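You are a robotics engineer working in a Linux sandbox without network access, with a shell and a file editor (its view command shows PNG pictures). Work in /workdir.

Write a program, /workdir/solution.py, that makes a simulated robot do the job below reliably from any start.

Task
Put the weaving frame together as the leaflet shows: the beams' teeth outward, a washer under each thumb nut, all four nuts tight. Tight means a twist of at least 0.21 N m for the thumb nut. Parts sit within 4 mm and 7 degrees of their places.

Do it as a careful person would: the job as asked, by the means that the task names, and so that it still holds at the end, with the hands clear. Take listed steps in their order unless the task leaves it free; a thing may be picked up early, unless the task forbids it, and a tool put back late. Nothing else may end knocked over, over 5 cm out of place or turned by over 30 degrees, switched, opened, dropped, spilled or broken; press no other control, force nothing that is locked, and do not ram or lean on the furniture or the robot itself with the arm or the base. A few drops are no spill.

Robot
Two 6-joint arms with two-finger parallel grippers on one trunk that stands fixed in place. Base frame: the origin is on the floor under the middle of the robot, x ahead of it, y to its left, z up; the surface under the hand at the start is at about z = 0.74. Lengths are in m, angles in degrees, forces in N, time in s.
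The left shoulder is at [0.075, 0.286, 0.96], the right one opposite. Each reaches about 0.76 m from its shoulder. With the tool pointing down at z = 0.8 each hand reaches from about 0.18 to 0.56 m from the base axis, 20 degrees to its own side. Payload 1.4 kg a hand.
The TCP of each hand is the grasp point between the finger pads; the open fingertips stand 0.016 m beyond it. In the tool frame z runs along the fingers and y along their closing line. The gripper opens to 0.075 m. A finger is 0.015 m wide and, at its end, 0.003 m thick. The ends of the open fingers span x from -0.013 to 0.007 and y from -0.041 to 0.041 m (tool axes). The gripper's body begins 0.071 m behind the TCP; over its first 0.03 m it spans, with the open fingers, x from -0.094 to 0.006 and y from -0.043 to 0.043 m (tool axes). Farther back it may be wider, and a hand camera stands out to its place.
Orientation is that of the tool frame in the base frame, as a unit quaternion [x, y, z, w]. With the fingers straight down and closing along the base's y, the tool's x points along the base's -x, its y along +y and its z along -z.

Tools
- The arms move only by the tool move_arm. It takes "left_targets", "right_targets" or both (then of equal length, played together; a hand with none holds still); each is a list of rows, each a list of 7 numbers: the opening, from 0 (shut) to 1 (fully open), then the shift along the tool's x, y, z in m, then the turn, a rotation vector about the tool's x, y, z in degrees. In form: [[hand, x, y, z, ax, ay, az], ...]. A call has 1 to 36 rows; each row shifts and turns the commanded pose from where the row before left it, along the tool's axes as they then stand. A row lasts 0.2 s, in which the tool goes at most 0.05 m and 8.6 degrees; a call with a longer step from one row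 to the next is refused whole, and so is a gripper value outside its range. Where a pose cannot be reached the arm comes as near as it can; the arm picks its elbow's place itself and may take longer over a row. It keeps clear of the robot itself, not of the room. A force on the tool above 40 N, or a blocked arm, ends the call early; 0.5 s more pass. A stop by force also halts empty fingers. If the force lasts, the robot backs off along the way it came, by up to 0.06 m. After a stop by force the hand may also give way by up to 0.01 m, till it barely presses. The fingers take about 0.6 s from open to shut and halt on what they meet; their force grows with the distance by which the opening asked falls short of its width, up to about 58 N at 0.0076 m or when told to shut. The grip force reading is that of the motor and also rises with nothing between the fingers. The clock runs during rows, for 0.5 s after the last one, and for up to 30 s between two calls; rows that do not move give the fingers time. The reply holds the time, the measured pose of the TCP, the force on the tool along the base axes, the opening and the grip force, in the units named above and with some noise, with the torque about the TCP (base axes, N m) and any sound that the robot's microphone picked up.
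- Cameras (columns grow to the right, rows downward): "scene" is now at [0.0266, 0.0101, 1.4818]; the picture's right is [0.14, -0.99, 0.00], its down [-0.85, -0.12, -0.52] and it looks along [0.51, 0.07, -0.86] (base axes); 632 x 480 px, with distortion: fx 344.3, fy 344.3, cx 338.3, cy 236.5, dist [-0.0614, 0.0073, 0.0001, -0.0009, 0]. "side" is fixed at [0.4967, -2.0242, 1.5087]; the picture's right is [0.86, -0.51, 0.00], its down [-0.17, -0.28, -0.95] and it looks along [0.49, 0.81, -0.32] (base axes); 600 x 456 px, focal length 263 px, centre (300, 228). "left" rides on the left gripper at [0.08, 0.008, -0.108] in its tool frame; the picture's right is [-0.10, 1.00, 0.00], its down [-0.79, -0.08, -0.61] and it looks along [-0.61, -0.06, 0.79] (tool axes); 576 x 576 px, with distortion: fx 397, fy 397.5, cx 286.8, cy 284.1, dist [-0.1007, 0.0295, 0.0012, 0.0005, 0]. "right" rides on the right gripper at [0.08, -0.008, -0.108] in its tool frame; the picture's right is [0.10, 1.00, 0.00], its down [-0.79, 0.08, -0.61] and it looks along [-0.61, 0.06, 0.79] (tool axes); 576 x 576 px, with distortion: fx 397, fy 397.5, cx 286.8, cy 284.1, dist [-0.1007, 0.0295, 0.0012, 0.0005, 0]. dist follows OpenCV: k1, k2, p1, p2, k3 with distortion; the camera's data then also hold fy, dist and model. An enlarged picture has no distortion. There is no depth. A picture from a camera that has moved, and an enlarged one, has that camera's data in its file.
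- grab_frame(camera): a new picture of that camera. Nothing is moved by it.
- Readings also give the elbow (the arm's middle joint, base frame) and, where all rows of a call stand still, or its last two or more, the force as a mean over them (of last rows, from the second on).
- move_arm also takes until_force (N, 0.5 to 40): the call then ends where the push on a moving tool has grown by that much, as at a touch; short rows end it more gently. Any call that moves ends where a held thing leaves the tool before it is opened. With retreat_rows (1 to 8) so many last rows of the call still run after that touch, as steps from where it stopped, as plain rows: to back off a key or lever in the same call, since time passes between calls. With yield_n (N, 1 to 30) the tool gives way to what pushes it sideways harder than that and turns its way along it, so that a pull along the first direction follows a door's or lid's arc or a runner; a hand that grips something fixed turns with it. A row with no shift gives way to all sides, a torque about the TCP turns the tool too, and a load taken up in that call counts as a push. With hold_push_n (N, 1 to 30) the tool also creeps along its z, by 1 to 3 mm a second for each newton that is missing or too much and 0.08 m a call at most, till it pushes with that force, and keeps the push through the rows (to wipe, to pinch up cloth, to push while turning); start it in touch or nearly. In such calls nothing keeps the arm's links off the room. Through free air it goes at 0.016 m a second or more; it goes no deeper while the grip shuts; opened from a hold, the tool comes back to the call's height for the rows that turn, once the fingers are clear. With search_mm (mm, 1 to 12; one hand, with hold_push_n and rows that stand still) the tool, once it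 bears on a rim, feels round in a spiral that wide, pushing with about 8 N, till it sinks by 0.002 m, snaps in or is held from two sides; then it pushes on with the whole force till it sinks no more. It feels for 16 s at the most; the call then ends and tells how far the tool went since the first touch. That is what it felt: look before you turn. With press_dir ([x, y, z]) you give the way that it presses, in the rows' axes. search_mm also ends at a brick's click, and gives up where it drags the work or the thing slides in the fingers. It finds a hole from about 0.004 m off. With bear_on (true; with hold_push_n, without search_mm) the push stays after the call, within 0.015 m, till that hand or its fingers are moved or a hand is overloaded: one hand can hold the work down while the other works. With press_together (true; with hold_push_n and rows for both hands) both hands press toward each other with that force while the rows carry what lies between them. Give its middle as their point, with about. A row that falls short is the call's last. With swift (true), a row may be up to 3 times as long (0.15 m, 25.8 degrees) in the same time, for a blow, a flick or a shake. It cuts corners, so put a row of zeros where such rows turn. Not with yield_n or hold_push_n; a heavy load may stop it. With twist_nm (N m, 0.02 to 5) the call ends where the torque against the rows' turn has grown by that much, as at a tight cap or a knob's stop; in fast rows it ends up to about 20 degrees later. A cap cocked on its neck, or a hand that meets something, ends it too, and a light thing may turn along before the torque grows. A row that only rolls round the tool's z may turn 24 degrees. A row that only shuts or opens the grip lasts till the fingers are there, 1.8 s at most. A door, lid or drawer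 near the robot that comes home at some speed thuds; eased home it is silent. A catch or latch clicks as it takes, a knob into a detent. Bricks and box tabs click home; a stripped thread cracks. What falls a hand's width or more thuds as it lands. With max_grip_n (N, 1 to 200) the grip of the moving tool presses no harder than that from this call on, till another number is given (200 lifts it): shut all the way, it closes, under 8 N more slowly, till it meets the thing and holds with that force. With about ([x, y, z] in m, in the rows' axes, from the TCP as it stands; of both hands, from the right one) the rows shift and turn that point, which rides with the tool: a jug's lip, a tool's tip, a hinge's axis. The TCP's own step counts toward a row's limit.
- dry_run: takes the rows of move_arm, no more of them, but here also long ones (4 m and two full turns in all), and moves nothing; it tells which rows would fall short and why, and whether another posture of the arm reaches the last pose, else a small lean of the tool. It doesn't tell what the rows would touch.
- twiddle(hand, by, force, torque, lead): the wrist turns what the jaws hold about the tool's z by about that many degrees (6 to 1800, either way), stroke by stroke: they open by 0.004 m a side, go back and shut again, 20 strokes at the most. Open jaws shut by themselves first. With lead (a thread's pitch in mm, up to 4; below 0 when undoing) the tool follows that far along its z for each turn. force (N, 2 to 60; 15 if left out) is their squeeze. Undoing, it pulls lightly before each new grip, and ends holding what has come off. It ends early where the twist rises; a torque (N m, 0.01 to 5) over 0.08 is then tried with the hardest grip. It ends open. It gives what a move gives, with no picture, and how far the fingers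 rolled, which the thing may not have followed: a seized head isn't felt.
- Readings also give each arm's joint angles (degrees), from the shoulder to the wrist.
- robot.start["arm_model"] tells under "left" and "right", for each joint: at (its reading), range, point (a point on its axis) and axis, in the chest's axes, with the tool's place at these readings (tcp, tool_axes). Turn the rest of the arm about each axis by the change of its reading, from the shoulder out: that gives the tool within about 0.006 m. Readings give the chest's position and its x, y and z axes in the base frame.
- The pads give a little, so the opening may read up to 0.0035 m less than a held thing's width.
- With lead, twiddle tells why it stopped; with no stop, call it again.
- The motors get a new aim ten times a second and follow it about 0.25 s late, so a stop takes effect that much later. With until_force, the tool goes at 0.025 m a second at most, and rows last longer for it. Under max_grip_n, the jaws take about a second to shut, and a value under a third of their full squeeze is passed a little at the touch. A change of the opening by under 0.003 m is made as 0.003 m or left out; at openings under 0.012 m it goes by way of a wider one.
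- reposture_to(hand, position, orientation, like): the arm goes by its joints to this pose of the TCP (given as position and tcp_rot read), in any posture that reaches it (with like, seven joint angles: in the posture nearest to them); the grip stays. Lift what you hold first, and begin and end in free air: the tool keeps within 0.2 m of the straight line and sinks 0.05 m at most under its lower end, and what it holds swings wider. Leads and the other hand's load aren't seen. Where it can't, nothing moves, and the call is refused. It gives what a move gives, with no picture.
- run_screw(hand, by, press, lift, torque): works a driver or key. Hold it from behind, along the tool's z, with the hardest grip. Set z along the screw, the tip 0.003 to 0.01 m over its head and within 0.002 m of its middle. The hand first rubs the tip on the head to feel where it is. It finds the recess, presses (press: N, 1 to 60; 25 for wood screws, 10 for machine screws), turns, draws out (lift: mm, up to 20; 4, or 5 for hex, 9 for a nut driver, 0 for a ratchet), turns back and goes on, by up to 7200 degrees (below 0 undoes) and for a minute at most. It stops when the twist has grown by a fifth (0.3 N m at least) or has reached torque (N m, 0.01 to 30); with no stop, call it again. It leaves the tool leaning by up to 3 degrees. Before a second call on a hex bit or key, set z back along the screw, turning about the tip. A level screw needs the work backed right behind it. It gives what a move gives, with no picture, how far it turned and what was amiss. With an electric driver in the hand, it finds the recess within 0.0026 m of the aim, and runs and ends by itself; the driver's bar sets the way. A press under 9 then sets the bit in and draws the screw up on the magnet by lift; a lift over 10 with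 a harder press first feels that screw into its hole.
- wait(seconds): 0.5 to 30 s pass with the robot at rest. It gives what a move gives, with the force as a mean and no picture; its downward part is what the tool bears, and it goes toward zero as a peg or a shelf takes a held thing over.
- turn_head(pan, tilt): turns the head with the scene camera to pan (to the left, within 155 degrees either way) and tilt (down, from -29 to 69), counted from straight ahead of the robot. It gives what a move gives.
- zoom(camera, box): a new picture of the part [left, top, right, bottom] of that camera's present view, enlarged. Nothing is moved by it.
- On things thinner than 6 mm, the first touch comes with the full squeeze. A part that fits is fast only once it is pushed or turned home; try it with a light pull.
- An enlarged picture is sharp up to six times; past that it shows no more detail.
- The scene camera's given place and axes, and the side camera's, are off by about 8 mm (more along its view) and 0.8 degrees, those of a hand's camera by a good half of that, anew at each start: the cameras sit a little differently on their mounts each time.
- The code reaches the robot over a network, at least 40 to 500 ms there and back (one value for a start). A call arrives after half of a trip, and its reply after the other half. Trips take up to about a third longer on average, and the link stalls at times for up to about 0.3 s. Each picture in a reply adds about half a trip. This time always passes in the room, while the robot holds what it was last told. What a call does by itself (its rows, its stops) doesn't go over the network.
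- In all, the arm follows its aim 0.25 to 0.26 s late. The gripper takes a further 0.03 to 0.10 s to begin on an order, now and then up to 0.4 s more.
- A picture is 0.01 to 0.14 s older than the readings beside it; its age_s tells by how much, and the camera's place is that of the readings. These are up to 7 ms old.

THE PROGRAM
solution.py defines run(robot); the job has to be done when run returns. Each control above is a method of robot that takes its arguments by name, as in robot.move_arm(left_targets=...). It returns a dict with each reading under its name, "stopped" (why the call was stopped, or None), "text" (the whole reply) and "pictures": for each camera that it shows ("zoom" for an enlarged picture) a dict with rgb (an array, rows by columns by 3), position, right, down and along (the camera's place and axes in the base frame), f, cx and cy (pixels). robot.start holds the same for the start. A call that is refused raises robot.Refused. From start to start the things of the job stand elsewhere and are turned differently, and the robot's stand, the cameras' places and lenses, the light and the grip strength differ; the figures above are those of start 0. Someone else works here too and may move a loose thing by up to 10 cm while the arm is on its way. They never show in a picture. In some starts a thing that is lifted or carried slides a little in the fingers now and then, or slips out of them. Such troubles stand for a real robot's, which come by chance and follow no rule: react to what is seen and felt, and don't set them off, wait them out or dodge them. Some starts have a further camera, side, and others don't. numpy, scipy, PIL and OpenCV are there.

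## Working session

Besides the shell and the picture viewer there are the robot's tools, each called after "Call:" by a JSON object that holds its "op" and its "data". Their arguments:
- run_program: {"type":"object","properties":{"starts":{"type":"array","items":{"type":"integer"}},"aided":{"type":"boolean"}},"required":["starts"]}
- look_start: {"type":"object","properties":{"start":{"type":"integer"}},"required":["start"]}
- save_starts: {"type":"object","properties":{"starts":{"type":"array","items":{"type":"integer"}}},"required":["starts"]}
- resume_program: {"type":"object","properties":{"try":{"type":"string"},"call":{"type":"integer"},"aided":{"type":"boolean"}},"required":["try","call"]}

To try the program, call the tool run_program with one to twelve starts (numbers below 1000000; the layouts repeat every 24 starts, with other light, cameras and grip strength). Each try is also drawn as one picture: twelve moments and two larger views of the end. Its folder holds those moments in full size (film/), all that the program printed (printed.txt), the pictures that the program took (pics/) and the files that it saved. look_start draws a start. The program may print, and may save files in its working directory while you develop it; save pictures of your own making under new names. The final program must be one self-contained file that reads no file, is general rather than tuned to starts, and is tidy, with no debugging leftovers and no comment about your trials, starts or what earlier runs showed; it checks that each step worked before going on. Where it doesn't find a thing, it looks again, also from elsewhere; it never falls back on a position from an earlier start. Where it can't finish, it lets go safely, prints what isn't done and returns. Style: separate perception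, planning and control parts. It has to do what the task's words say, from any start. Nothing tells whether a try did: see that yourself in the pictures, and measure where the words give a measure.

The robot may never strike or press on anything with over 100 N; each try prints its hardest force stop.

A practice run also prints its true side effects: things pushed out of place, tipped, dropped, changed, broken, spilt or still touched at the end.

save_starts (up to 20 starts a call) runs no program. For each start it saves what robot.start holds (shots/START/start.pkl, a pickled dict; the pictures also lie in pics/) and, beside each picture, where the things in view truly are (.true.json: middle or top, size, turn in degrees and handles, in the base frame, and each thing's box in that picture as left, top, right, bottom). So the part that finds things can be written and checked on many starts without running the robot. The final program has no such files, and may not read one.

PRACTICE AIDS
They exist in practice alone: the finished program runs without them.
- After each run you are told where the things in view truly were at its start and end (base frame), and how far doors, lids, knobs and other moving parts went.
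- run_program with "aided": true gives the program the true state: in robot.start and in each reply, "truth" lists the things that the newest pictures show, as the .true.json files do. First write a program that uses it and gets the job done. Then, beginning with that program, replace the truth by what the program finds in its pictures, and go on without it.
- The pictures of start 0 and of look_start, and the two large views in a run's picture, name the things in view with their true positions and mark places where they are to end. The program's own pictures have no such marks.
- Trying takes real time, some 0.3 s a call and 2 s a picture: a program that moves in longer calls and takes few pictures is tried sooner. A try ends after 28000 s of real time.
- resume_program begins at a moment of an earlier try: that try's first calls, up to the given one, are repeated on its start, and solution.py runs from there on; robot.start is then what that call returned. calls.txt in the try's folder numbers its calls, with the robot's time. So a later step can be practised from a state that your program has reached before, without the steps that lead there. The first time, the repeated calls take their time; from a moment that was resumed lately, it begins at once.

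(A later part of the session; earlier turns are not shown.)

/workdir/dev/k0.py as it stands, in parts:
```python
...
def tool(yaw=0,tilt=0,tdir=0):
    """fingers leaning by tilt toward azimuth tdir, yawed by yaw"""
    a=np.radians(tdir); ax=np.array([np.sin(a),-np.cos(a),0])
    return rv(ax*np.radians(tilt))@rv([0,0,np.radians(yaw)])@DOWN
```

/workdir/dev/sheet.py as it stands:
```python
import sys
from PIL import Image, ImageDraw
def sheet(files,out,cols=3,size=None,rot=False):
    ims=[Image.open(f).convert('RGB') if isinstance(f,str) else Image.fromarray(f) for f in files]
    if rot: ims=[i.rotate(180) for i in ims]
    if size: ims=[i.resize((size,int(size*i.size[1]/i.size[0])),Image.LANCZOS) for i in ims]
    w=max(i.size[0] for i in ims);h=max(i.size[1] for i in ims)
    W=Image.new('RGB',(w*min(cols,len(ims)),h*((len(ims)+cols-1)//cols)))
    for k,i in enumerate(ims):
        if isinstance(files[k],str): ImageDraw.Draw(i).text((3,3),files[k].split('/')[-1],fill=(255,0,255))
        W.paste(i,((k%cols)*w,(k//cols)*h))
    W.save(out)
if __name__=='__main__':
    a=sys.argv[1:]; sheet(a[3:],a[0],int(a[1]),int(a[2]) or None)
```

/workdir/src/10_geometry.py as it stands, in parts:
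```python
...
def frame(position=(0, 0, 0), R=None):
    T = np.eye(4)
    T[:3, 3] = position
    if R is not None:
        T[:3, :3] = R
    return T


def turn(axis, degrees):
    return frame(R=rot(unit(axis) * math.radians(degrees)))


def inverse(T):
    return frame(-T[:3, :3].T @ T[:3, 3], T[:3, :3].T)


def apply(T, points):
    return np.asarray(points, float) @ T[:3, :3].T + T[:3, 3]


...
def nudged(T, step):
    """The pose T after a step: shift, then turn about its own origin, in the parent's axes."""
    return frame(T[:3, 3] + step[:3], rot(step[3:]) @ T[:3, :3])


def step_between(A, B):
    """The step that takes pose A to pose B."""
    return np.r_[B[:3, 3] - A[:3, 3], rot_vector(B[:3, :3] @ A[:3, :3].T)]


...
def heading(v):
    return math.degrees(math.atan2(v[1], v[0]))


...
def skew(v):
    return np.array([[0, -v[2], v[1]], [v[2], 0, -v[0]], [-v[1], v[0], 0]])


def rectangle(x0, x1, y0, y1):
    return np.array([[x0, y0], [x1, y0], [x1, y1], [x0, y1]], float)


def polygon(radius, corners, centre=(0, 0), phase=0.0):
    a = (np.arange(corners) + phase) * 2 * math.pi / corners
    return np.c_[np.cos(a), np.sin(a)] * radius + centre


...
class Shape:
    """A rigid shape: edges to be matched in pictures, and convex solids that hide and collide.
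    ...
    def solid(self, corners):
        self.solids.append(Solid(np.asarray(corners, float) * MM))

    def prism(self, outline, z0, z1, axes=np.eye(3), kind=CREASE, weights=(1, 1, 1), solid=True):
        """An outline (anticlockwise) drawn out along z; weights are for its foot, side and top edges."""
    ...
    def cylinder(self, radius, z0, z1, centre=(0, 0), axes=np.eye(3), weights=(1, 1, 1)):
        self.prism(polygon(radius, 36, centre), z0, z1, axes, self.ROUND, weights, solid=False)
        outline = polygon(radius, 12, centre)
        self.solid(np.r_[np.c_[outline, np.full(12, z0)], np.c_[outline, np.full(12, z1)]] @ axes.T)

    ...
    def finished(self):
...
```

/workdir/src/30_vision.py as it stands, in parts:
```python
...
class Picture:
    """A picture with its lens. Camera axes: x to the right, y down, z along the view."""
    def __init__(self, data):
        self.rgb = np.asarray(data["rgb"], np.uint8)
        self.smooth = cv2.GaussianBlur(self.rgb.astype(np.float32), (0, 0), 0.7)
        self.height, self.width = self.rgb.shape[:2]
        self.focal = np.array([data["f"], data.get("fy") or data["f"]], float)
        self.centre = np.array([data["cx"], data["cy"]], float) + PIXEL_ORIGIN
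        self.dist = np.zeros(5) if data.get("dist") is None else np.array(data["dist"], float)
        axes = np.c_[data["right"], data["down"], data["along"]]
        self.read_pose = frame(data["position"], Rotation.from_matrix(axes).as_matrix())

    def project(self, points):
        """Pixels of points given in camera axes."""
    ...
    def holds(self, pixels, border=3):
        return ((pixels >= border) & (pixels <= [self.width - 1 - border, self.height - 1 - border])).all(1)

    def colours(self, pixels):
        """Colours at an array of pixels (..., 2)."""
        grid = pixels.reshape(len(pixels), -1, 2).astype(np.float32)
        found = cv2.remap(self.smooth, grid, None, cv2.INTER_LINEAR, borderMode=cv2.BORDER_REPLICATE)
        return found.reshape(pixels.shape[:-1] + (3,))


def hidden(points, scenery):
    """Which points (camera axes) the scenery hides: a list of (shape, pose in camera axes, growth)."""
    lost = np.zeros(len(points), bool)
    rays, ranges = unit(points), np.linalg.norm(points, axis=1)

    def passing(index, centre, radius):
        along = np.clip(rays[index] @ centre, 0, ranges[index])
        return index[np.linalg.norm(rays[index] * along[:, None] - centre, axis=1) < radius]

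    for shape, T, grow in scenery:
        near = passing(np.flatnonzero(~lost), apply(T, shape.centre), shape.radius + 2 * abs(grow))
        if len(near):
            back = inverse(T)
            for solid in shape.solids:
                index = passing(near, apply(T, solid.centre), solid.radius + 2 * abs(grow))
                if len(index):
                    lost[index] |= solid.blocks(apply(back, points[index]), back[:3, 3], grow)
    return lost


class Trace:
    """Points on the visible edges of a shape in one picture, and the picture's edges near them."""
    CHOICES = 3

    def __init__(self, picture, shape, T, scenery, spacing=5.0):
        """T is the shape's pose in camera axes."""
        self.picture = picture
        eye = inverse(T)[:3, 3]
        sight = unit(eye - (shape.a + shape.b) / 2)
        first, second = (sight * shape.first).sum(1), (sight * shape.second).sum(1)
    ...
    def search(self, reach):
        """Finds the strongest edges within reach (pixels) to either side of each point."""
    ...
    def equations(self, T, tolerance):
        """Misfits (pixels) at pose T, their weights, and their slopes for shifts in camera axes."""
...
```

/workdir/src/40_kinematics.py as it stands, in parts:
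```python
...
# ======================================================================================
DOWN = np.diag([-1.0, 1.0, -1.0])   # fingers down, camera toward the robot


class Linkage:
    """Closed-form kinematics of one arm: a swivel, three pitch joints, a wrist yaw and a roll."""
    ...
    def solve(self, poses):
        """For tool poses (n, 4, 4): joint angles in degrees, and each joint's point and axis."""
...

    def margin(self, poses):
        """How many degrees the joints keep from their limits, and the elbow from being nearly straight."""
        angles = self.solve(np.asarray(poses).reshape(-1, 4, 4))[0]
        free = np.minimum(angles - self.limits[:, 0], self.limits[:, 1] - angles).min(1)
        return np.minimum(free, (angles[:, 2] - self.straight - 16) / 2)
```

View /workdir/pics/s.png

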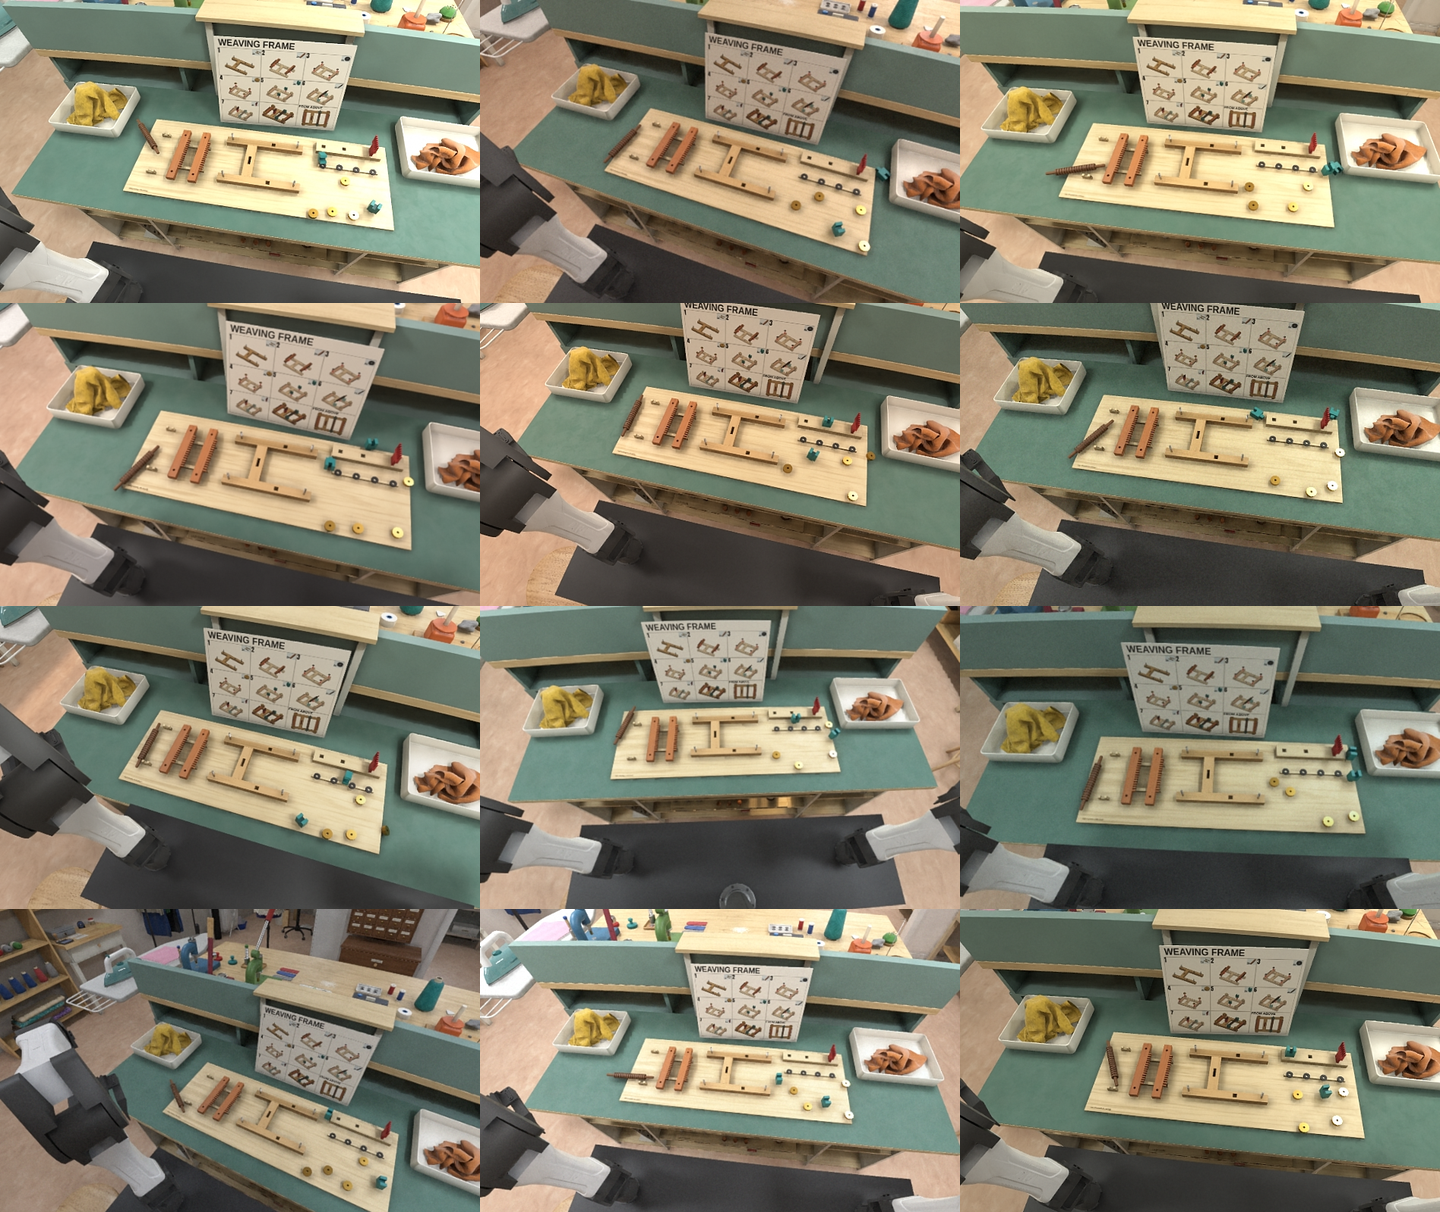

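```bash
cd /workdir; cat > src/20_kit.py <<'E'
# ======================================================================================
# The kit and the gripper: shapes, places in the finished frame, and ways to hold each part
# ======================================================================================
ALONG_X = np.array([[0, 0, 1.0], [1, 0, 0], [0, 1, 0]])   # an outline in (y, z), drawn out along x
DOWN = np.diag([-1.0, 1.0, -1.0])                         # fingers down, camera toward the robot
BOARD_HALF = np.array([0.1545, 0.4191])
BOARD_THICKNESS = 0.009
FINGER_END = np.array([[6.5, -16], [6, 16], [-4, 16], [-36, -16]])   # its inner face, tool x and z, mm


def at(x=0.0, y=0.0, z=0.0, yaw=0.0):
    """A pose from millimetres and degrees."""
    return frame(np.array([x, y, z]) * MM) @ turn(EZ, yaw)


def board_shape():
    s = Shape()
    s.box(-154.5, 154.5, -419.1, 419.1, -9, 0, (0.3, 0.3, 1))
    s.box(88, 132, -395, -175, 0, 16, (0.3, 1, 1))
    for y in (-200, -270):
        s.rim(rectangle(103.4, 116.6, y - 6.6, y + 6.6), 16)
    s.box(31, 39, -382, -182.5, 0, 7.8, (0.3, 1, 1))
    for side in (-1, 1):
        s.box(side * 45 - 5, side * 45 + 5, 180, 297, 0, 10, (0.3, 1, 1))
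        for y in (205, 275):
            s.box(side * 90 - 4, side * 90 + 4, y - 4, y + 4, 0, 10, (0, 0, 0))
        s.box(side * 78 - 4, side * 78 + 4, 334.5, 365.5, 0, 11, (0.3, 0.5, 0.5))
        for y in (336.7, 355.6):
            s.box(side * 78 - 4, side * 78 + 4, y, y + 7.7, 11, 19, (0, 0.5, 0.5))
    return s


def base_shape():
    s = Shape()
    half = [[-88, -130], [-62, -130], [-62, 24], [62, 24], [62, -130], [88, -130]]
    rest = [[88, 130], [62, 130], [62, 56], [-62, 56], [-62, 130], [-88, 130]]
    s.prism(np.array(half + rest, float), 0, 20, weights=(0.3, 1, 1), solid=False)
    s.box(-88, 88, 24, 56, 0, 20, (0, 0, 0))
    s.rim(rectangle(-15.6, 15.6, 35.5, 44.5), 20)
    for x in (-75, 75):
        s.box(x - 13, x + 13, -130, 130, 0, 20, (0, 0, 0))
        s.rim(rectangle(x - 6.45, x + 6.45, -36.45, -23.55), 20)
        for y in (-110, 110):
            s.cylinder(3, 20, 53, (x, y), weights=(0, 1, 0.3))
    return s


def beam_shape():
    s = Shape()
    s.box(-97.8, 97.8, -12.9, 12.9, 0, 16, (0.5, 1, 1))
    for x in (-75, 75):
        s.rim(polygon(3.65, 24, (x, 0)), 16, weight=2)
    for x in range(-56, 57, 8):
        s.box(x - 1.9, x + 1.9, -22.8, -12, 8.4, 16, (0.3, 0.3, 0.5))
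    return s


def washer_shape():
    s = Shape()
    s.cylinder(11, 0, 4, weights=(0.7, 1, 1))
    s.rim(polygon(3.6, 24), 4)
    return s


def nut_shape():
    s = Shape()
    s.prism(polygon(15, 12), 0, 14, weights=(0.7, 0.3, 1))
    s.rim(polygon(3.2, 24), 14, weight=2)
    return s


def block_shape():
    s = Shape()
    outline = [[-15, 12], [15, 12], [15, 46], [5.75, 46], [5.75, 32], [-5.75, 32], [-5.75, 46], [-15, 46]]
    s.prism(np.array(outline, float), -10, 10, ALONG_X, solid=False)
    s.box(-10, 10, -15, 15, 12, 32, (0, 0, 0))
    s.box(-10, 10, -15, -5.75, 12, 46, (0, 0, 0))
    s.box(-10, 10, 5.75, 15, 12, 46, (0, 0, 0))
    s.box(-5.9, 5.9, -5.9, 5.9, 0, 13, (0.3, 1, 0))
    return s


def bar_shape():
    s = Shape()
    s.cylinder(10.7, -63, 63, axes=ALONG_X, weights=(1, 0.6, 1))
    s.cylinder(5, -94, 94, axes=ALONG_X)
    return s


def comb_shape():
    s = Shape()
    s.box(-15, 15, -3.7, 3.7, 0, 42, (0.3, 1, 0))
    s.box(-25.5, 25.5, -3.7, 3.7, 41, 51)
    for x in range(-24, 25, 8):
        s.box(x - 1.65, x + 1.65, -2.8, 2.8, 50, 74, (0, 0.5, 0.5))
    return s


@functools.lru_cache(maxsize=None)
def gripper_shape(opening_mm):
    """The hand in the tool frame: the ends of both fingers first, then the rest."""
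    s = Shape()
    inner = opening_mm / 2
    sections = [(16, -4, 6, 2.6), (-16, -36, 6.5, 6.5), (-60, -88, 7, 20)]   # z, x from, x to, thickness
    for pair in (sections[:2], sections[1:]):
        for side in (-1, 1):
            s.solid([[x, side * (inner + y), z] for z, *xs, thick in pair for x in xs for y in (0, thick)])
    reach = max(inner + 22, 50)
    s.box(-95, 9, -reach, reach, -110, -60, (0, 0, 0))
    s.cylinder(40, -205, -110, (-44, 0), weights=(0, 0, 0))
    return s.finished()


def pinch(point, width, tilts, closing=EY, pad=None, bite=None):
    """Grasps (tool pose in the part's frame, width) about a point of the part, tilted about the closing line.

    The point comes to a given spot of the pads, or to their middle at `bite` above their lowest corner.
    """
    grasps = []
    for tilt in tilts:
        lean = turn(EY, -tilt)
        spot = pad
        if bite is not None:
            outline = apply(lean, np.insert(FINGER_END, 1, 0, axis=1))[:, [0, 2]]
            level = outline[:, 1].max() - bite
            cuts = [a + (b - a) * (level - a[1]) / (b[1] - a[1]) for a, b in zip(outline, np.roll(outline, -1, 0))
                    if (a[1] > level) != (b[1] > level)]
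            spot = apply(inverse(lean), np.insert(np.mean(cuts, 0), 1, 0))[[0, 2]]
        axes = frame(np.array(point) * MM, np.c_[np.cross(closing, -EZ), closing, -EZ])
        grasps.append((axes @ lean @ at(-spot[0], 0, -spot[1]), width * MM))
    return grasps


class Kind:
    """What all parts of one sort have in common."""

    def __init__(self, name, shape, colour, spins=(np.eye(4),), rests=(np.eye(4),), grasps=(), places=(),
                 entry=0.0, axis=None, keys=((0, 0, 0),)):
        self.name, self.shape = name, shape.finished()
        self.colour = np.array(colour, float)   # as a share of the board's colour
        self.spins = np.array(spins)            # turns that leave it looking the same
        self.rests = rests                      # how it can lie on a flat top at z = 0
        self.grasps = np.array([g for g, _ in grasps])
        self.widths = np.array([w for _, w in grasps])
        self.places = places                    # in the base's frame
        self.entry = entry * MM                 # how far above its place it meets its stud or socket
        self.axis = axis                        # of a round part
        self.keys = np.array(keys) * MM         # the points that have to meet the studs or sockets


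def about(axis, step):
    return [turn(axis, angle) for angle in range(0, 360, step)]


LEANS = (-20, -10, 0, 10, 20, 28, 35, 42)
ALL_ROUND = [t + k * 90 for k in range(-2, 2) for t in (0, 12, 24, 35, 45, 55, 66, 78)]
STUDS = [(75, 110), (75, -110), (-75, 110), (-75, -110)]
BOARD = Kind("board", board_shape(), (1, 1, 1))
BASE = Kind("base", base_shape(), (0.93, 0.8, 0.6))
BEAM = Kind("beam", beam_shape(), (0.8, 0.52, 0.36), entry=34, keys=[(75, 0, 0), (-75, 0, 0)],
            places=[at(0, -110, 20), at(0, 110, 20, 180)],
            grasps=[g for side in (1, -1) for g in pinch((0, -5, 10), 35.7, LEANS, EY * side, bite=8)])
WASHER = Kind("washer", washer_shape(), (0.25, 0.28, 0.38), about(EZ, 15), entry=18, axis=EZ,
              places=[at(x, y, 36) for x, y in STUDS], grasps=pinch((0, 0, 3), 22, LEANS[1:-1], bite=2.3))
NUT = Kind("nut", nut_shape(), (0.92, 0.8, 0.35), about(EZ, 30), entry=14, axis=EZ,
           places=[at(x, y, 40) for x, y in STUDS],
           grasps=[(turn(EZ, 15) @ g, w) for g, w in pinch((0, 0, 9), 29, LEANS, bite=6.5)])
BLOCK = Kind("block", block_shape(), (0.12, 0.55, 0.7), about(EZ, 180), entry=12,
             rests=[at(), at(z=10) @ turn(EY, 90), at(z=15) @ turn(EX, 90), at(z=46) @ turn(EX, 180)],
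             places=[at(75, -30, 8), at(-75, -30, 8)],
             grasps=pinch((0, 0, 28), 30, ALL_ROUND, pad=(1, 10)) + pinch((0, 0, 26), 20, ALL_ROUND, EX, pad=(1, 10)))
BAR = Kind("bar", bar_shape(), (0.5, 0.35, 0.27), [a @ b for a in about(EX, 15) for b in about(EZ, 180)],
           rests=[at(z=11)], entry=14, axis=EX, keys=[(75, 0, 0), (-75, 0, 0)], places=[at(0, -30, 45)],
           grasps=pinch((0, 0, 0), 22, LEANS, bite=7))
COMB = Kind("comb", comb_shape(), (0.65, 0.15, 0.22), about(EZ, 180), rests=[at(z=3.7) @ turn(EX, 90)],
            entry=13, keys=[(15, 0, 0), (-15, 0, 0)], places=[at(0, 40, 7)],
            grasps=pinch((0, 0, 46), 7.4, LEANS, pad=(0, 8))
            + [g for pad in ((1, 10), (4, 14.2), (-2.5, 14.2))
               for g in pinch((0, 0, 46), 51, ALL_ROUND[5:-4], EX, pad=pad)])
STEPS = (BEAM, WASHER, NUT, BLOCK, BAR, COMB)   # in the leaflet's order
E
python3 - <<'E'
import re
s=open('/workdir/src/40_kinematics.py').read()
s=s.replace("DOWN = np.diag([-1.0, 1.0, -1.0])   # fingers down, camera toward the robot\n\n\n","")
s=s.replace('''    def margin(self, poses):''','''    def angles(self, pose):
        return self.solve(pose[None])[0][0]

    def pose(self, angles):
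        """The tool pose at six joint angles."""
        azimuth, lean, bend, wrist, yaw, roll = np.radians(angles + np.array([0, 0, -1, 1, 0, 0]) * self.straight)
        radial = np.array([math.cos(azimuth), math.sin(azimuth), 0])
        across = np.cross(EZ, radial)
        upper, fore, link = (radial * math.sin(a) + EZ * math.cos(a) for a in np.cumsum([lean, bend, wrist]))
        centre = self.swivel + radial * self.offset + upper * self.upper + fore * self.fore + link * self.link
        z = link * math.cos(yaw) + across * math.sin(yaw)
        x = np.cross(across, link)
        R = np.c_[x, np.cross(z, x), z] @ rot(EZ * roll)
        return frame(centre - R @ self.wrist, R)

    def margin(self, poses):''')
s+='''

class Calibration:
    """Learns from the hand camera's fixes how the true tool pose differs from the one that is read.

    The unknowns, in a Kalman filter: joint offsets, sag under gravity, play in the gears, the shoulder's
    and the tool's mounting, and a small local remainder that fades as the hand moves on.
    """
    PLAY = 0.12   # degrees
    MASS_CENTRE = np.array([-0.04, 0, -0.11])
    LOCAL = np.r_[[1.0 * MM] * 3, np.radians([0.2] * 3)]
    JITTER = np.r_[[0.15 * MM] * 3, np.radians([0.04] * 3)]

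    def __init__(self, linkage):
        self.linkage = linkage
        self.values = np.r_[np.zeros(6), np.radians([0, 1.2, 2.5, 7, 10, 1.5, self.PLAY]), np.zeros(23)]
        self.spread = np.diag(np.r_[np.radians([2.5] * 6), np.radians([0, 1, 2, 5, 7, 2]),
                                    np.radians([0.04] + [0.06] * 5), [4 * MM] * 3, np.radians([0.5] * 3),
                                    [1.5 * MM] * 3, np.radians([0.5] * 3), self.LOCAL] ** 2)
        self.reading, self.slack = None, np.zeros(6)

    def slack_after(self, slack, start, end):
        """Where the gears stand within their play (-1 to 1) after a move between two readings."""
        return np.clip(slack + (self.linkage.angles(end) - self.linkage.angles(start)) / self.PLAY, -1, 1)

    def basis(self, reading, slack):
        """How each unknown shifts and turns the tool."""
        _, points, axes = (a[0] for a in self.linkage.solve(reading[None]))
        tcp, R = reading[:3, 3], reading[:3, :3]
        joints = np.c_[np.cross(axes, tcp - points), axes].T
        load = (np.cross(apply(reading, self.MASS_CENTRE) - points, -EZ) * axes).sum(1)
        shoulder = np.eye(6)
        shoulder[:3, 3:] = -skew(tcp - points[0])
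        return np.c_[joints, joints * load, joints * -slack, shoulder, np.kron(np.eye(2), R), np.eye(6)]

    def follow(self, reading):
        """Takes note of a new reading."""
        if self.reading is not None:
            distance, angle = gap(self.reading, reading)
            if distance < 0.25 * MM and angle < 0.06:
                return
            self.slack = self.slack_after(self.slack, self.reading, reading)
            kept = np.r_[np.ones(30), np.full(6, math.exp(-distance / 0.25 - angle / 50))]
            self.values *= kept
            self.spread *= np.outer(kept, kept)
            self.spread[30:, 30:] += np.diag((1 - kept[30:] ** 2) * self.LOCAL ** 2 + self.JITTER ** 2)
        self.reading = reading

    def estimate(self):
        """The true tool pose now, and its covariance."""
        F = self.basis(self.reading, self.slack)
        return nudged(self.reading, F @ self.values), F @ self.spread @ F.T

    def learn(self, pose, spread):
        """Takes in the tool pose and covariance that a picture has made of the estimate."""
        F = self.basis(self.reading, self.slack)
        before = F @ self.spread @ F.T
        gain = self.spread @ F.T @ np.linalg.inv(before)
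        self.values += gain @ (step_between(self.reading, pose) - F @ self.values)
        self.spread -= gain @ (before - spread) @ gain.T

    def readings_for(self, poses):
        """What has to be read, one after the other, for the tool to be at these true poses."""
        readings, last, slack = [], self.reading, self.slack
        for pose in poses:
            reading = pose
            for _ in range(6):
                now = self.slack_after(slack, last, reading)
                error = self.basis(reading, now) @ self.values
                reading = nudged(pose, -error)
            readings.append(reading)
            last, slack = reading, now
        return readings
'''
open('/workdir/src/40_kinematics.py','w').write(s)
E
cat > dev/lib.py <<'E'
import glob,pickle,sys,time,json,os
sys.path.insert(0,'/workdir/dev')
for _f in sorted(glob.glob('/workdir/src/*.py')): exec(compile(open(_f).read(),_f,'exec'))
np.set_printoptions(linewidth=200,suppress=True,precision=2)
from sheet import sheet
E
sed -i 's/ + PIXEL_ORIGIN//' src/30_vision.py
python3 - <<'E'
exec(open('/workdir/dev/lib.py').read())
s=pickle.load(open('/workdir/shots/0/start.pkl','rb')); L=Linkage(s['arm_model']['right'],np.array(s['chest position']))
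rng=np.random.default_rng(0)
for i in range(5):
    q=np.array([10,30,80,50,0,0])+rng.normal(0,20,6); print(q-L.angles(L.pose(q)))
for k in STEPS: print(k.name,len(k.grasps),k.shape.radius)
for g,_ in pinch((0,0,3),22,LEANS,bite=2.3): print(apply(g,np.array([[6,0,16],[-4,0,16]])*MM).ravel()*1000)
E
```

```text
[-0. -0.  0. -0. -0. -0.]
[ 0. -0. -0.  0. -0.  0.]
[ 0.  0. -0.  0.  0.  0.]
[-0.  0. -0. -0.  0. -0.]
[ 0. -0.  0. -0. -0. -0.]
beam 16 0.0997369665670658
washer 6 0.01118033988749895
nut 8 0.01655294535724685
block 64 0.029223278392404912
bar 8 0.09413288479590966
comb 77 0.045108341800602685
[-8.7   0.    4.12  0.69  0.    0.7 ]
[-6.61  0.    2.44  3.24  0.    0.7 ]
[-6.13  0.    0.7   3.87  0.    0.7 ]
[-4.9   0.    0.7   4.95  0.    2.44]
[-2.72  0.    0.7   6.68  0.    4.12]
[-1.53  0.    0.7   7.3   0.    5.39]
[-0.81  0.    0.7   7.38  0.    6.44]
[-0.21  0.    0.7   7.22  0.    7.39]
```

```bash
cd /workdir; python3 - <<'E'
s=open('/workdir/src/30_vision.py').read()
s=s.replace('''        return found.reshape(pixels.shape[:-1] + (3,))
''','''        return found.reshape(pixels.shape[:-1] + (3,))

    def meets(self, camera, pixels, height):
        """Where the lines of sight of pixels meet a level plane."""
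        rays = self.rays(pixels) @ camera[:3, :3].T
        return camera[:3, 3] + rays * ((height - camera[2, 3]) / np.minimum(rays[:, 2:], -0.05))

    def shows(self, camera, points):
        """Colours at points of the room (..., 3); black outside the picture."""
        seen = apply(inverse(camera), points.reshape(-1, 3))
        pixels = self.project(seen)
        inside = (self.holds(pixels, 0) & (seen[:, 2] > 0)).reshape(points.shape[:-1] + (1,))
        return self.colours(pixels.reshape(points.shape[:-1] + (2,))) * inside


def mosaic(tiles):
    """Joins enlarged pictures of one view into one picture."""
    focal = float(np.median([tile["f"] for tile in tiles]))
    spans = [(np.array([[0, 0], tile["rgb"].shape[1::-1]]) - [tile["cx"], tile["cy"]]) * focal / tile["f"]
             for tile in tiles]
    low = np.min([span[0] for span in spans], 0)
    size = tuple(int(n) for n in np.max([span[1] for span in spans], 0) - low)
    total, weight = np.zeros(size[::-1] + (3,), np.float32), np.zeros(size[::-1], np.float32)
    for tile, span in zip(tiles, spans):
        warp = np.c_[np.eye(2) * focal / tile["f"], span[0] - low]
        inward = cv2.distanceTransform(np.pad(np.ones(tile["rgb"].shape[:2], np.uint8)[2:-2, 2:-2], 2), cv2.DIST_C, 3)
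        share = cv2.warpAffine(inward, warp, size)
        total += cv2.warpAffine(tile["rgb"], warp, size, flags=cv2.INTER_CUBIC) * share[..., None]
        weight += share
    rgb = total / np.maximum(weight, 1e-6)[..., None]
    return Picture(dict(tiles[0], rgb=rgb.round(), f=focal, cx=-low[0], cy=-low[1]))
''')
s+='''

class Relief:
    """How strongly a picture shows edges of each direction, blurred so that a rough outline finds them."""
    DIRECTIONS = 8

    def __init__(self, picture, step):
        """Step is the size of its cells, in pixels."""
        self.step = step
        size = (picture.width // step, picture.height // step)
        self.small = cv2.resize(picture.smooth[:size[1] * step, :size[0] * step], size, interpolation=cv2.INTER_AREA)
        dx, dy = cv2.Sobel(self.small, -1, 1, 0) / 8, cv2.Sobel(self.small, -1, 0, 1) / 8
        angles = np.arange(self.DIRECTIONS) * math.pi / self.DIRECTIONS
        across = np.array([np.linalg.norm(dx * math.cos(a) + dy * math.sin(a), axis=2) for a in angles])
        edges = np.maximum(across - np.roll(across, self.DIRECTIONS // 2, 0), 0)
        self.maps = np.array([cv2.GaussianBlur(e / (e + 10), (0, 0), 0.8) for e in edges])

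    def sums(self, maps, layers, pixels, weights, shifts):
        """The weighted mean of the maps over some points, for each shift (in cells) of those."""
        cells = np.round((pixels + 0.5) / self.step - 0.5).astype(np.int32)
        x = np.clip(cells[:, :1] + shifts[:, 0], 0, maps.shape[2] - 1)
        y = np.clip(cells[:, 1:] + shifts[:, 1], 0, maps.shape[1] - 1)
        return weights @ maps[layers[:, None], y, x] / max(weights.sum(), 1e-9)

    def match(self, traces, shifts):
        pixels, normals, weights = (np.concatenate([getattr(t, name) for t in traces])
                                    for name in ("pixels", "normals", "weight"))
        layers = np.round(np.arctan2(normals[:, 1], normals[:, 0]) * self.DIRECTIONS / math.pi).astype(int)
        return self.sums(self.maps, layers % self.DIRECTIONS, pixels, weights.astype(np.float32), shifts)


def shifts_within(span, step=1):
    line = np.arange(-(int(span) // step) * step, int(span) + 1, step, dtype=np.int32)
    return np.stack(np.meshgrid(line, line), -1).reshape(-1, 2)


def spread_of(shift_mm, turn_degrees):
    """The covariance of a pose from standard deviations, one for all axes or one for each."""
    return np.diag(np.r_[np.broadcast_to(shift_mm, 3) * MM, np.radians(np.broadcast_to(turn_degrees, 3))] ** 2)


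class Unknown:
    """A pose to be fitted, with what is known of it before, and the shapes that move with it."""

    def __init__(self, pose, spread=None, pieces=()):
        self.prior, self.pose, self.spread, self.pieces = pose, pose, spread, list(pieces)
        self.stiffness = np.eye(6) * 1e12 if spread is None else np.linalg.inv(spread)
        self.count = self.support = 0.0   # of its edge points: how many are in view, how well they match


class Fit:
    """Fits the pose of a camera's carrier, and of the things that it sees, to the edges in a picture."""
    WORTH = 0.25   # of one edge point, per square pixel: neighbours err alike
    COARSE, FINE = ((12, 5), (6, 2), (3, 0.9)), ((6, 2.5), (3, 0.9))   # rounds of (reach, tolerance), pixels

    def __init__(self, picture, viewer, mount, things, screens=(), spacing=5.0):
        """Screens are shapes that only hide: (shape, pose in camera axes, growth)."""
        self.picture, self.viewer, self.mount, self.spacing = picture, viewer, mount, spacing
        self.things, self.screens = list(things), list(screens)

    def traces(self, spacing=None):
        back = inverse(self.viewer.pose @ self.mount)
        pieces = [(i, shape, local, back @ thing.pose @ local)
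                  for i, thing in enumerate(self.things) for shape, local in thing.pieces]
        scenery = self.screens + [(shape, T, -0.1 * MM) for _, shape, _, T in pieces]
        found = [(i, local, Trace(self.picture, shape, T, scenery, spacing or self.spacing))
                 for i, shape, local, T in pieces if self.picture.may_show(shape, T)]
        return [item for item in found if len(item[2])]

    def run(self, rounds):
        unknowns = [self.viewer] + self.things
        for reach, tolerance in rounds:
            traces = self.traces()
            for _, _, trace in traces:
                trace.search(reach)
            for _ in range(5):
                H, g = self.normal_equations(traces, tolerance)
                for unknown, step in zip(unknowns, np.linalg.solve(H, -g).reshape(-1, 6)):
                    unknown.pose = nudged(unknown.pose, step)
        spread = np.linalg.inv(H)
        for i, unknown in enumerate(unknowns):
            unknown.spread = spread[6 * i:6 * i + 6, 6 * i:6 * i + 6]
        self.viewer.count = sum(thing.count for thing in self.things)
        self.viewer.support = sum(thing.count * thing.support for thing in self.things) / max(self.viewer.count, 1e-9)
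        return self

    def normal_equations(self, traces, tolerance):
        unknowns = [self.viewer] + self.things
        H, g = np.zeros((6 * len(unknowns),) * 2), np.zeros(6 * len(unknowns))
        for i, unknown in enumerate(unknowns):
            H[6 * i:6 * i + 6, 6 * i:6 * i + 6] = unknown.stiffness
            g[6 * i:6 * i + 6] = unknown.stiffness @ step_between(unknown.prior, unknown.pose)
        camera = self.viewer.pose @ self.mount
        counts, matched = np.zeros((2, len(self.things)))
        for i, local, trace in traces:
            pose = self.things[i].pose
            misfit, weight, slope, seen = trace.equations(inverse(camera) @ pose @ local, tolerance)
            slope, points = slope @ camera[:3, :3].T, apply(camera, seen)
            J = np.c_[-slope, np.cross(slope, points - self.viewer.pose[:3, 3]),
                      slope, np.cross(points - pose[:3, 3], slope)]
            index = np.r_[0:6, 6 * i + 6:6 * i + 12]
            H[np.ix_(index, index)] += self.WORTH * J.T @ (J * weight[:, None])
            g[index] += self.WORTH * J.T @ (misfit * weight)
            counts[i] += trace.weight.sum()
            matched[i] += weight.sum()
        for thing, count, match in zip(self.things, counts, matched):
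            thing.count, thing.support = count, match / max(count, 1e-9)
        return H, g

    def sweep(self, span):
        """Likely poses of the viewer when the picture may be off by up to span pixels, best first."""
        relief, shifts = Relief(self.picture, 4), shifts_within(span / 4)
        start, found = self.viewer.pose, []
        for roll, advance in itertools.product((-6, -4, -2, 0, 2, 4, 6), (-14, 0, 14)):
            camera = start @ self.mount @ at(z=advance, yaw=roll)
            self.viewer.pose = camera @ inverse(self.mount)
            traces = [trace for _, _, trace in self.traces(12)]
            if traces:
                scores = relief.match(traces, shifts)
                x, y = shifts[scores.argmax()] * relief.step / self.picture.focal
                found.append((scores.max(), camera @ frame(R=rot([y, -x, 0])) @ inverse(self.mount)))
        self.viewer.pose = start
        return [pose for _, pose in sorted(found, key=lambda item: -item[0])]
'''
s=s.replace('''    def colours(self, pixels):''','''    def may_show(self, shape, T):
        """Whether any of a shape, at pose T in camera axes, can be in the picture."""
        centre = apply(T, shape.centre)
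        half = np.maximum(self.centre, [self.width, self.height] - self.centre) / self.focal * 1.2
        return bool(np.all(np.abs(centre[:2]) - half * centre[2] < shape.radius * np.hypot(1, half)))

    def colours(self, pixels):''')
open('/workdir/src/30_vision.py','w').write(s)
E
cat > src/32_finding.py <<'E'
# ======================================================================================
# Perception: finding the board and the parts
# ======================================================================================
BOARD_TOP = 0.749


def level_grid(T, half_x, half_y, cell):
    """Points of the plane z = 0 of a frame, as an array (x, y, 3)."""
    x, y = np.meshgrid(np.arange(-half_x, half_x + 1e-9, cell), np.arange(-half_y, half_y + 1e-9, cell), indexing="ij")
    return apply(T, np.stack([x, y, 0 * x], -1))


def find_board(picture):
    """The board's rough pose: the rectangle of its size that is lighter than its surroundings all round."""
    cell, band = 0.005, 3
    half = np.round(BOARD_HALF / cell).astype(int)
    best = (12.0, None)
    for yaw in range(-30, 31, 2):
        origin = frame((0.5, 0, BOARD_TOP)) @ turn(EZ, yaw)
        points = level_grid(origin, 0.45, 0.85, cell)
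        red = picture.shows(picture.read_pose, points)[..., 0]
        rises = []
        for axis, size in ((0, (2 * half[1], band)), (1, (band, 2 * half[0]))):
            strip = cv2.blur(red, size)
            rises += [np.roll(strip, side * (half[axis] - 2), axis) - np.roll(strip, side * (half[axis] + 2), axis)
                      for side in (-1, 1)]
        score = (np.min(rises, 0) + np.mean(rises, 0))[half[0]:-half[0], half[1]:-half[1]] / 2
        if score.max() > best[0]:
            x, y = np.unravel_index(score.argmax(), score.shape) + half
            best = (score.max(), frame(points[x, y], origin[:3, :3]))
    return best[1]
E
cat > dev/t1.py <<'E'
exec(open('/workdir/dev/lib.py').read())
NAMES={'toothed warp beam':BEAM,'heddle block':BLOCK,'grooved heddle bar':BAR,'weaving comb':COMB,'thick washer':WASHER,'thumb nut':NUT,'frame base':BASE,'weaving frame board':BOARD}
out={}
for s in (0,1,3,4,6,7,8,10,26,29,33,35):
    L=pickle.load(open(f'/workdir/runs/009_start{s}/log.pkl','rb')); t0=time.time()
    pic=Picture(L[0]['reply']['pictures']['scene']); B=find_board(pic); t1=time.time()
    M=mosaic([e['reply']['pictures']['zoom'] for e in L[1:]]); t2=time.time()
    v=Unknown(pic.read_pose,spread_of(9,.8)); b=Unknown(B,spread_of((20,20,.01),(.01,.01,2)),[(BOARD.shape,np.eye(4))])
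    Fit(pic,v,np.eye(4),[b],spacing=3).run(Fit.COARSE); s1=b.support
    Fit(M,v,np.eye(4),[b]).run(Fit.COARSE)
    tr=L[0]['truth0']; Bt=[t for t in tr if t['name']=='weaving frame board'][0]['centre']
    print(s,(b.pose[:2,3]-Bt[:2])*1000,round(heading(b.pose[:3,0]),2),round(s1,2),round(b.support,2),M.rgb.shape,np.array([t1-t0,t2-t1,time.time()-t2]))
    # true world: put camera relative to the true board
    C=frame([Bt[0],Bt[1],BOARD_TOP])@inverse(b.pose)@v.pose
    out[s]=dict(tiles=[e['reply']['pictures']['zoom'] for e in L[1:]],full=L[0]['reply']['pictures']['scene'],C=C,B=frame([Bt[0],Bt[1],BOARD_TOP]),truth=tr)
    if s==7: cv2.imwrite('/workdir/pics/s.png',M.rgb[...,::-1])
pickle.dump(out,open('/workdir/dev/surveys.pkl','wb'))
E
python3 dev/t1.py
```

```text
0 [-10.67 -10.02] -1.2 0.57 0.61 (785, 1899, 3) [0.26 0.24 0.06]
1 [-1.18 13.58] 0.19 0.54 0.58 (1083, 1877, 3) [0.19 0.33 0.06]
3 [-1.84  1.78] 0.47 0.58 0.62 (805, 1968, 3) [0.24 0.21 0.06]
4 [-2.27 -3.47] -1.13 0.55 0.59 (1011, 2094, 3) [0.22 0.35 0.06]
6 [-2.73 -4.99] -0.09 0.55 0.56 (882, 1791, 3) [0.2  0.15 0.06]
7 [  1.6  -11.47] -0.21 0.57 0.59 (832, 1946, 3) [0.23 0.17 0.05]
8 [ -1.85 -12.69] -0.16 0.58 0.62 (1048, 1847, 3) [0.21 0.35 0.06]
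10 [ 2.82 -2.21] 0.49 0.5 0.57 (573, 1634, 3) [0.23 0.12 0.05]
26 [ 3.96 -4.42] 0.46 0.52 0.57 (776, 2092, 3) [0.25 0.24 0.06]
29 [-5.9   3.36] -0.24 0.55 0.62 (1107, 1621, 3) [0.24 0.24 0.05]
33 [-4.45 -1.2 ] 0.07 0.54 0.62 (643, 1618, 3) [0.2  0.1  0.05]
35 [ 7.48 -4.84] -0.33 0.57 0.59 (800, 2036, 3) [0.19 0.2  0.06]
```

View /workdir/pics/s.png

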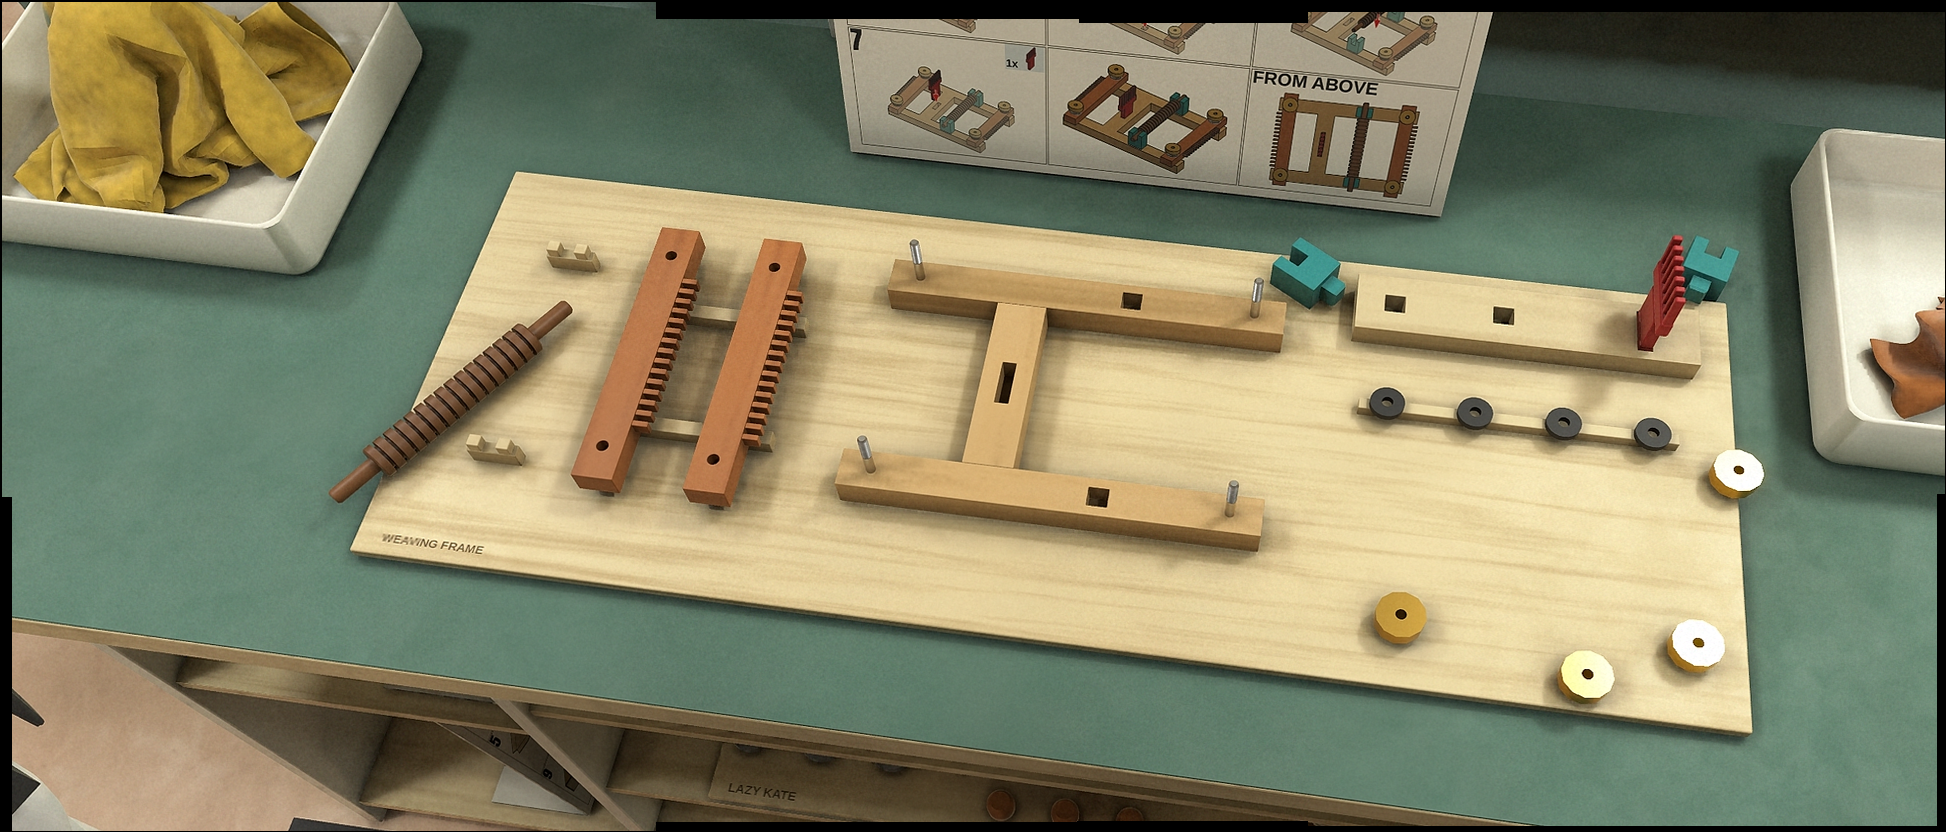

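```bash
cd /workdir; cat >> dev/lib.py <<'E'
NAMES={'toothed warp beam':BEAM,'heddle block':BLOCK,'grooved heddle bar':BAR,'weaving comb':COMB,'thick washer':WASHER,'thumb nut':NUT,'frame base':BASE,'weaving frame board':BOARD}
def true_pose(t):
    k=NAMES[t['name']]; T=frame(t['centre'])@turn(EZ,t['yaw']+90)
    return T@frame(-k.shape.centre)
def draw(pic,C,items,im=None,col=(255,0,255)):
    im=pic.rgb.copy() if im is None else im; Ci=inverse(C); sc=[(s,Ci@T,-1e-4) for s,T in items]
    for s,T,_ in sc:
        if pic.may_show(s,T):
            for p in Trace(pic,s,T,sc,4).pixels: cv2.circle(im,tuple(np.round(p*16).astype(int).tolist()),10,col,-1,cv2.LINE_AA,4)
    return im
E
cat > dev/t2.py <<'E'
exec(open('/workdir/dev/lib.py').read())
D=pickle.load(open('/workdir/dev/surveys.pkl','rb')); S={}
for s,d in D.items():
    M=mosaic(d['tiles']); C=d['C']; w=np.median(M.shows(C,level_grid(d['B'],.14,.4,.01)).reshape(-1,3),0); print(s,w,end='; ')
    def add(n,c): c=(c.reshape(-1,3)+3)/(w+3); S.setdefault(n,[]).append(np.c_[np.log(c[:,0]/c[:,1]),np.log(c[:,2]/c[:,1]),np.log(c[:,1])])
    add('board',M.shows(C,level_grid(d['B']@at(-125,0),.02,.13,.002))); add('table',M.shows(C,level_grid(d['B']@at(-175,0,-9),.01,.4,.004))); add('table2',M.shows(C,level_grid(d['B']@at(185,-330,-9),.02,.04,.002)))
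    add('shadow',M.shows(C,level_grid(d['B']@at(0,235,0),.06,.005,.002)))
    for t in d['truth']:
        if t['name'] not in NAMES or t['tilt']>2: continue
        k=NAMES[t['name']]; T=true_pose(t)
        if k is BOARD: continue
        m=np.zeros(M.rgb.shape[:2],np.uint8)
        for so in k.shape.solids: cv2.fillConvexPoly(m,cv2.convexHull(M.project(apply(inverse(C)@T,so.corners)).round().astype(np.int32)),1)
        add(k.name,M.smooth[cv2.erode(m,np.ones((5,5)))>0])
print()
for n,v in S.items():
    a=np.concatenate(v); print(n.ljust(8),*[np.percentile(a[:,i],[3,15,50,85,97]) for i in range(3)])
E
python3 dev/t2.py
```

```text
0 [253.26 230.86 178.2 ]; 1 [214.32 179.36 136.3 ]; 3 [244.25 216.29 158.36]; 4 [223.47 191.64 149.59]; 6 [229.49 192.48 143.16]; 7 [218.12 194.86 146.12]; 8 [217.12 194.3  153.  ]; 10 [213.04 192.91 153.24]; 26 [183.08 170.16 133.88]; 29 [186.14 168.08 137.85]; 33 [239.38 217.86 174.99]; 35 [211.33 187.67 142.08]; 
board    [-0.09 -0.03 -0.02 -0.01 -0.  ] [-0.02 -0.01  0.01  0.02  0.03] [0.   0.03 0.07 0.09 0.11]
table    [-0.39 -0.38 -0.36 -0.34 -0.33] [0.12 0.13 0.14 0.14 0.15] [-0.58 -0.5  -0.43 -0.37 -0.33]
table2   [-0.66 -0.38 -0.36 -0.34 -0.33] [0.12 0.13 0.14 0.15 0.16] [-0.63 -0.49 -0.42 -0.36 -0.32]
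shadow   [-0.    0.02  0.05  0.09  0.25] [-0.17 -0.1  -0.05 -0.01  0.01] [-1.13 -0.83 -0.57 -0.38 -0.1 ]
beam     [0.27 0.29 0.31 0.36 0.56] [-0.57 -0.26 -0.17 -0.13 -0.09] [-1.88 -0.96 -0.46 -0.41 -0.39]
block    [-1.11 -0.86 -0.7  -0.53 -0.38] [0.07 0.1  0.16 0.24 0.25] [-1.33 -0.94 -0.68 -0.2  -0.09]
comb     [0.04 0.67 0.86 1.1  1.33] [-0.06  0.03  0.1   0.2   0.26] [-2.25 -1.9  -1.4  -1.13 -0.38]
washer   [-0.13 -0.11 -0.09 -0.05  0.01] [0.03 0.15 0.23 0.25 0.26] [-1.85 -1.09 -0.93 -0.78 -0.68]
nut      [-0.17 -0.11  0.08  0.18  0.26] [-0.88 -0.6  -0.39  0.04  0.27] [-1.15 -0.63 -0.13  0.26  0.32]
base     [0.05 0.07 0.09 0.17 0.2 ] [-0.3  -0.26 -0.12 -0.09 -0.07] [-1.03 -0.76 -0.2  -0.06 -0.04]
bar      [0.13 0.16 0.21 0.29 0.51] [-0.34 -0.2  -0.06  0.02  0.06] [-2.24 -1.57 -0.9  -0.67 -0.56]
```

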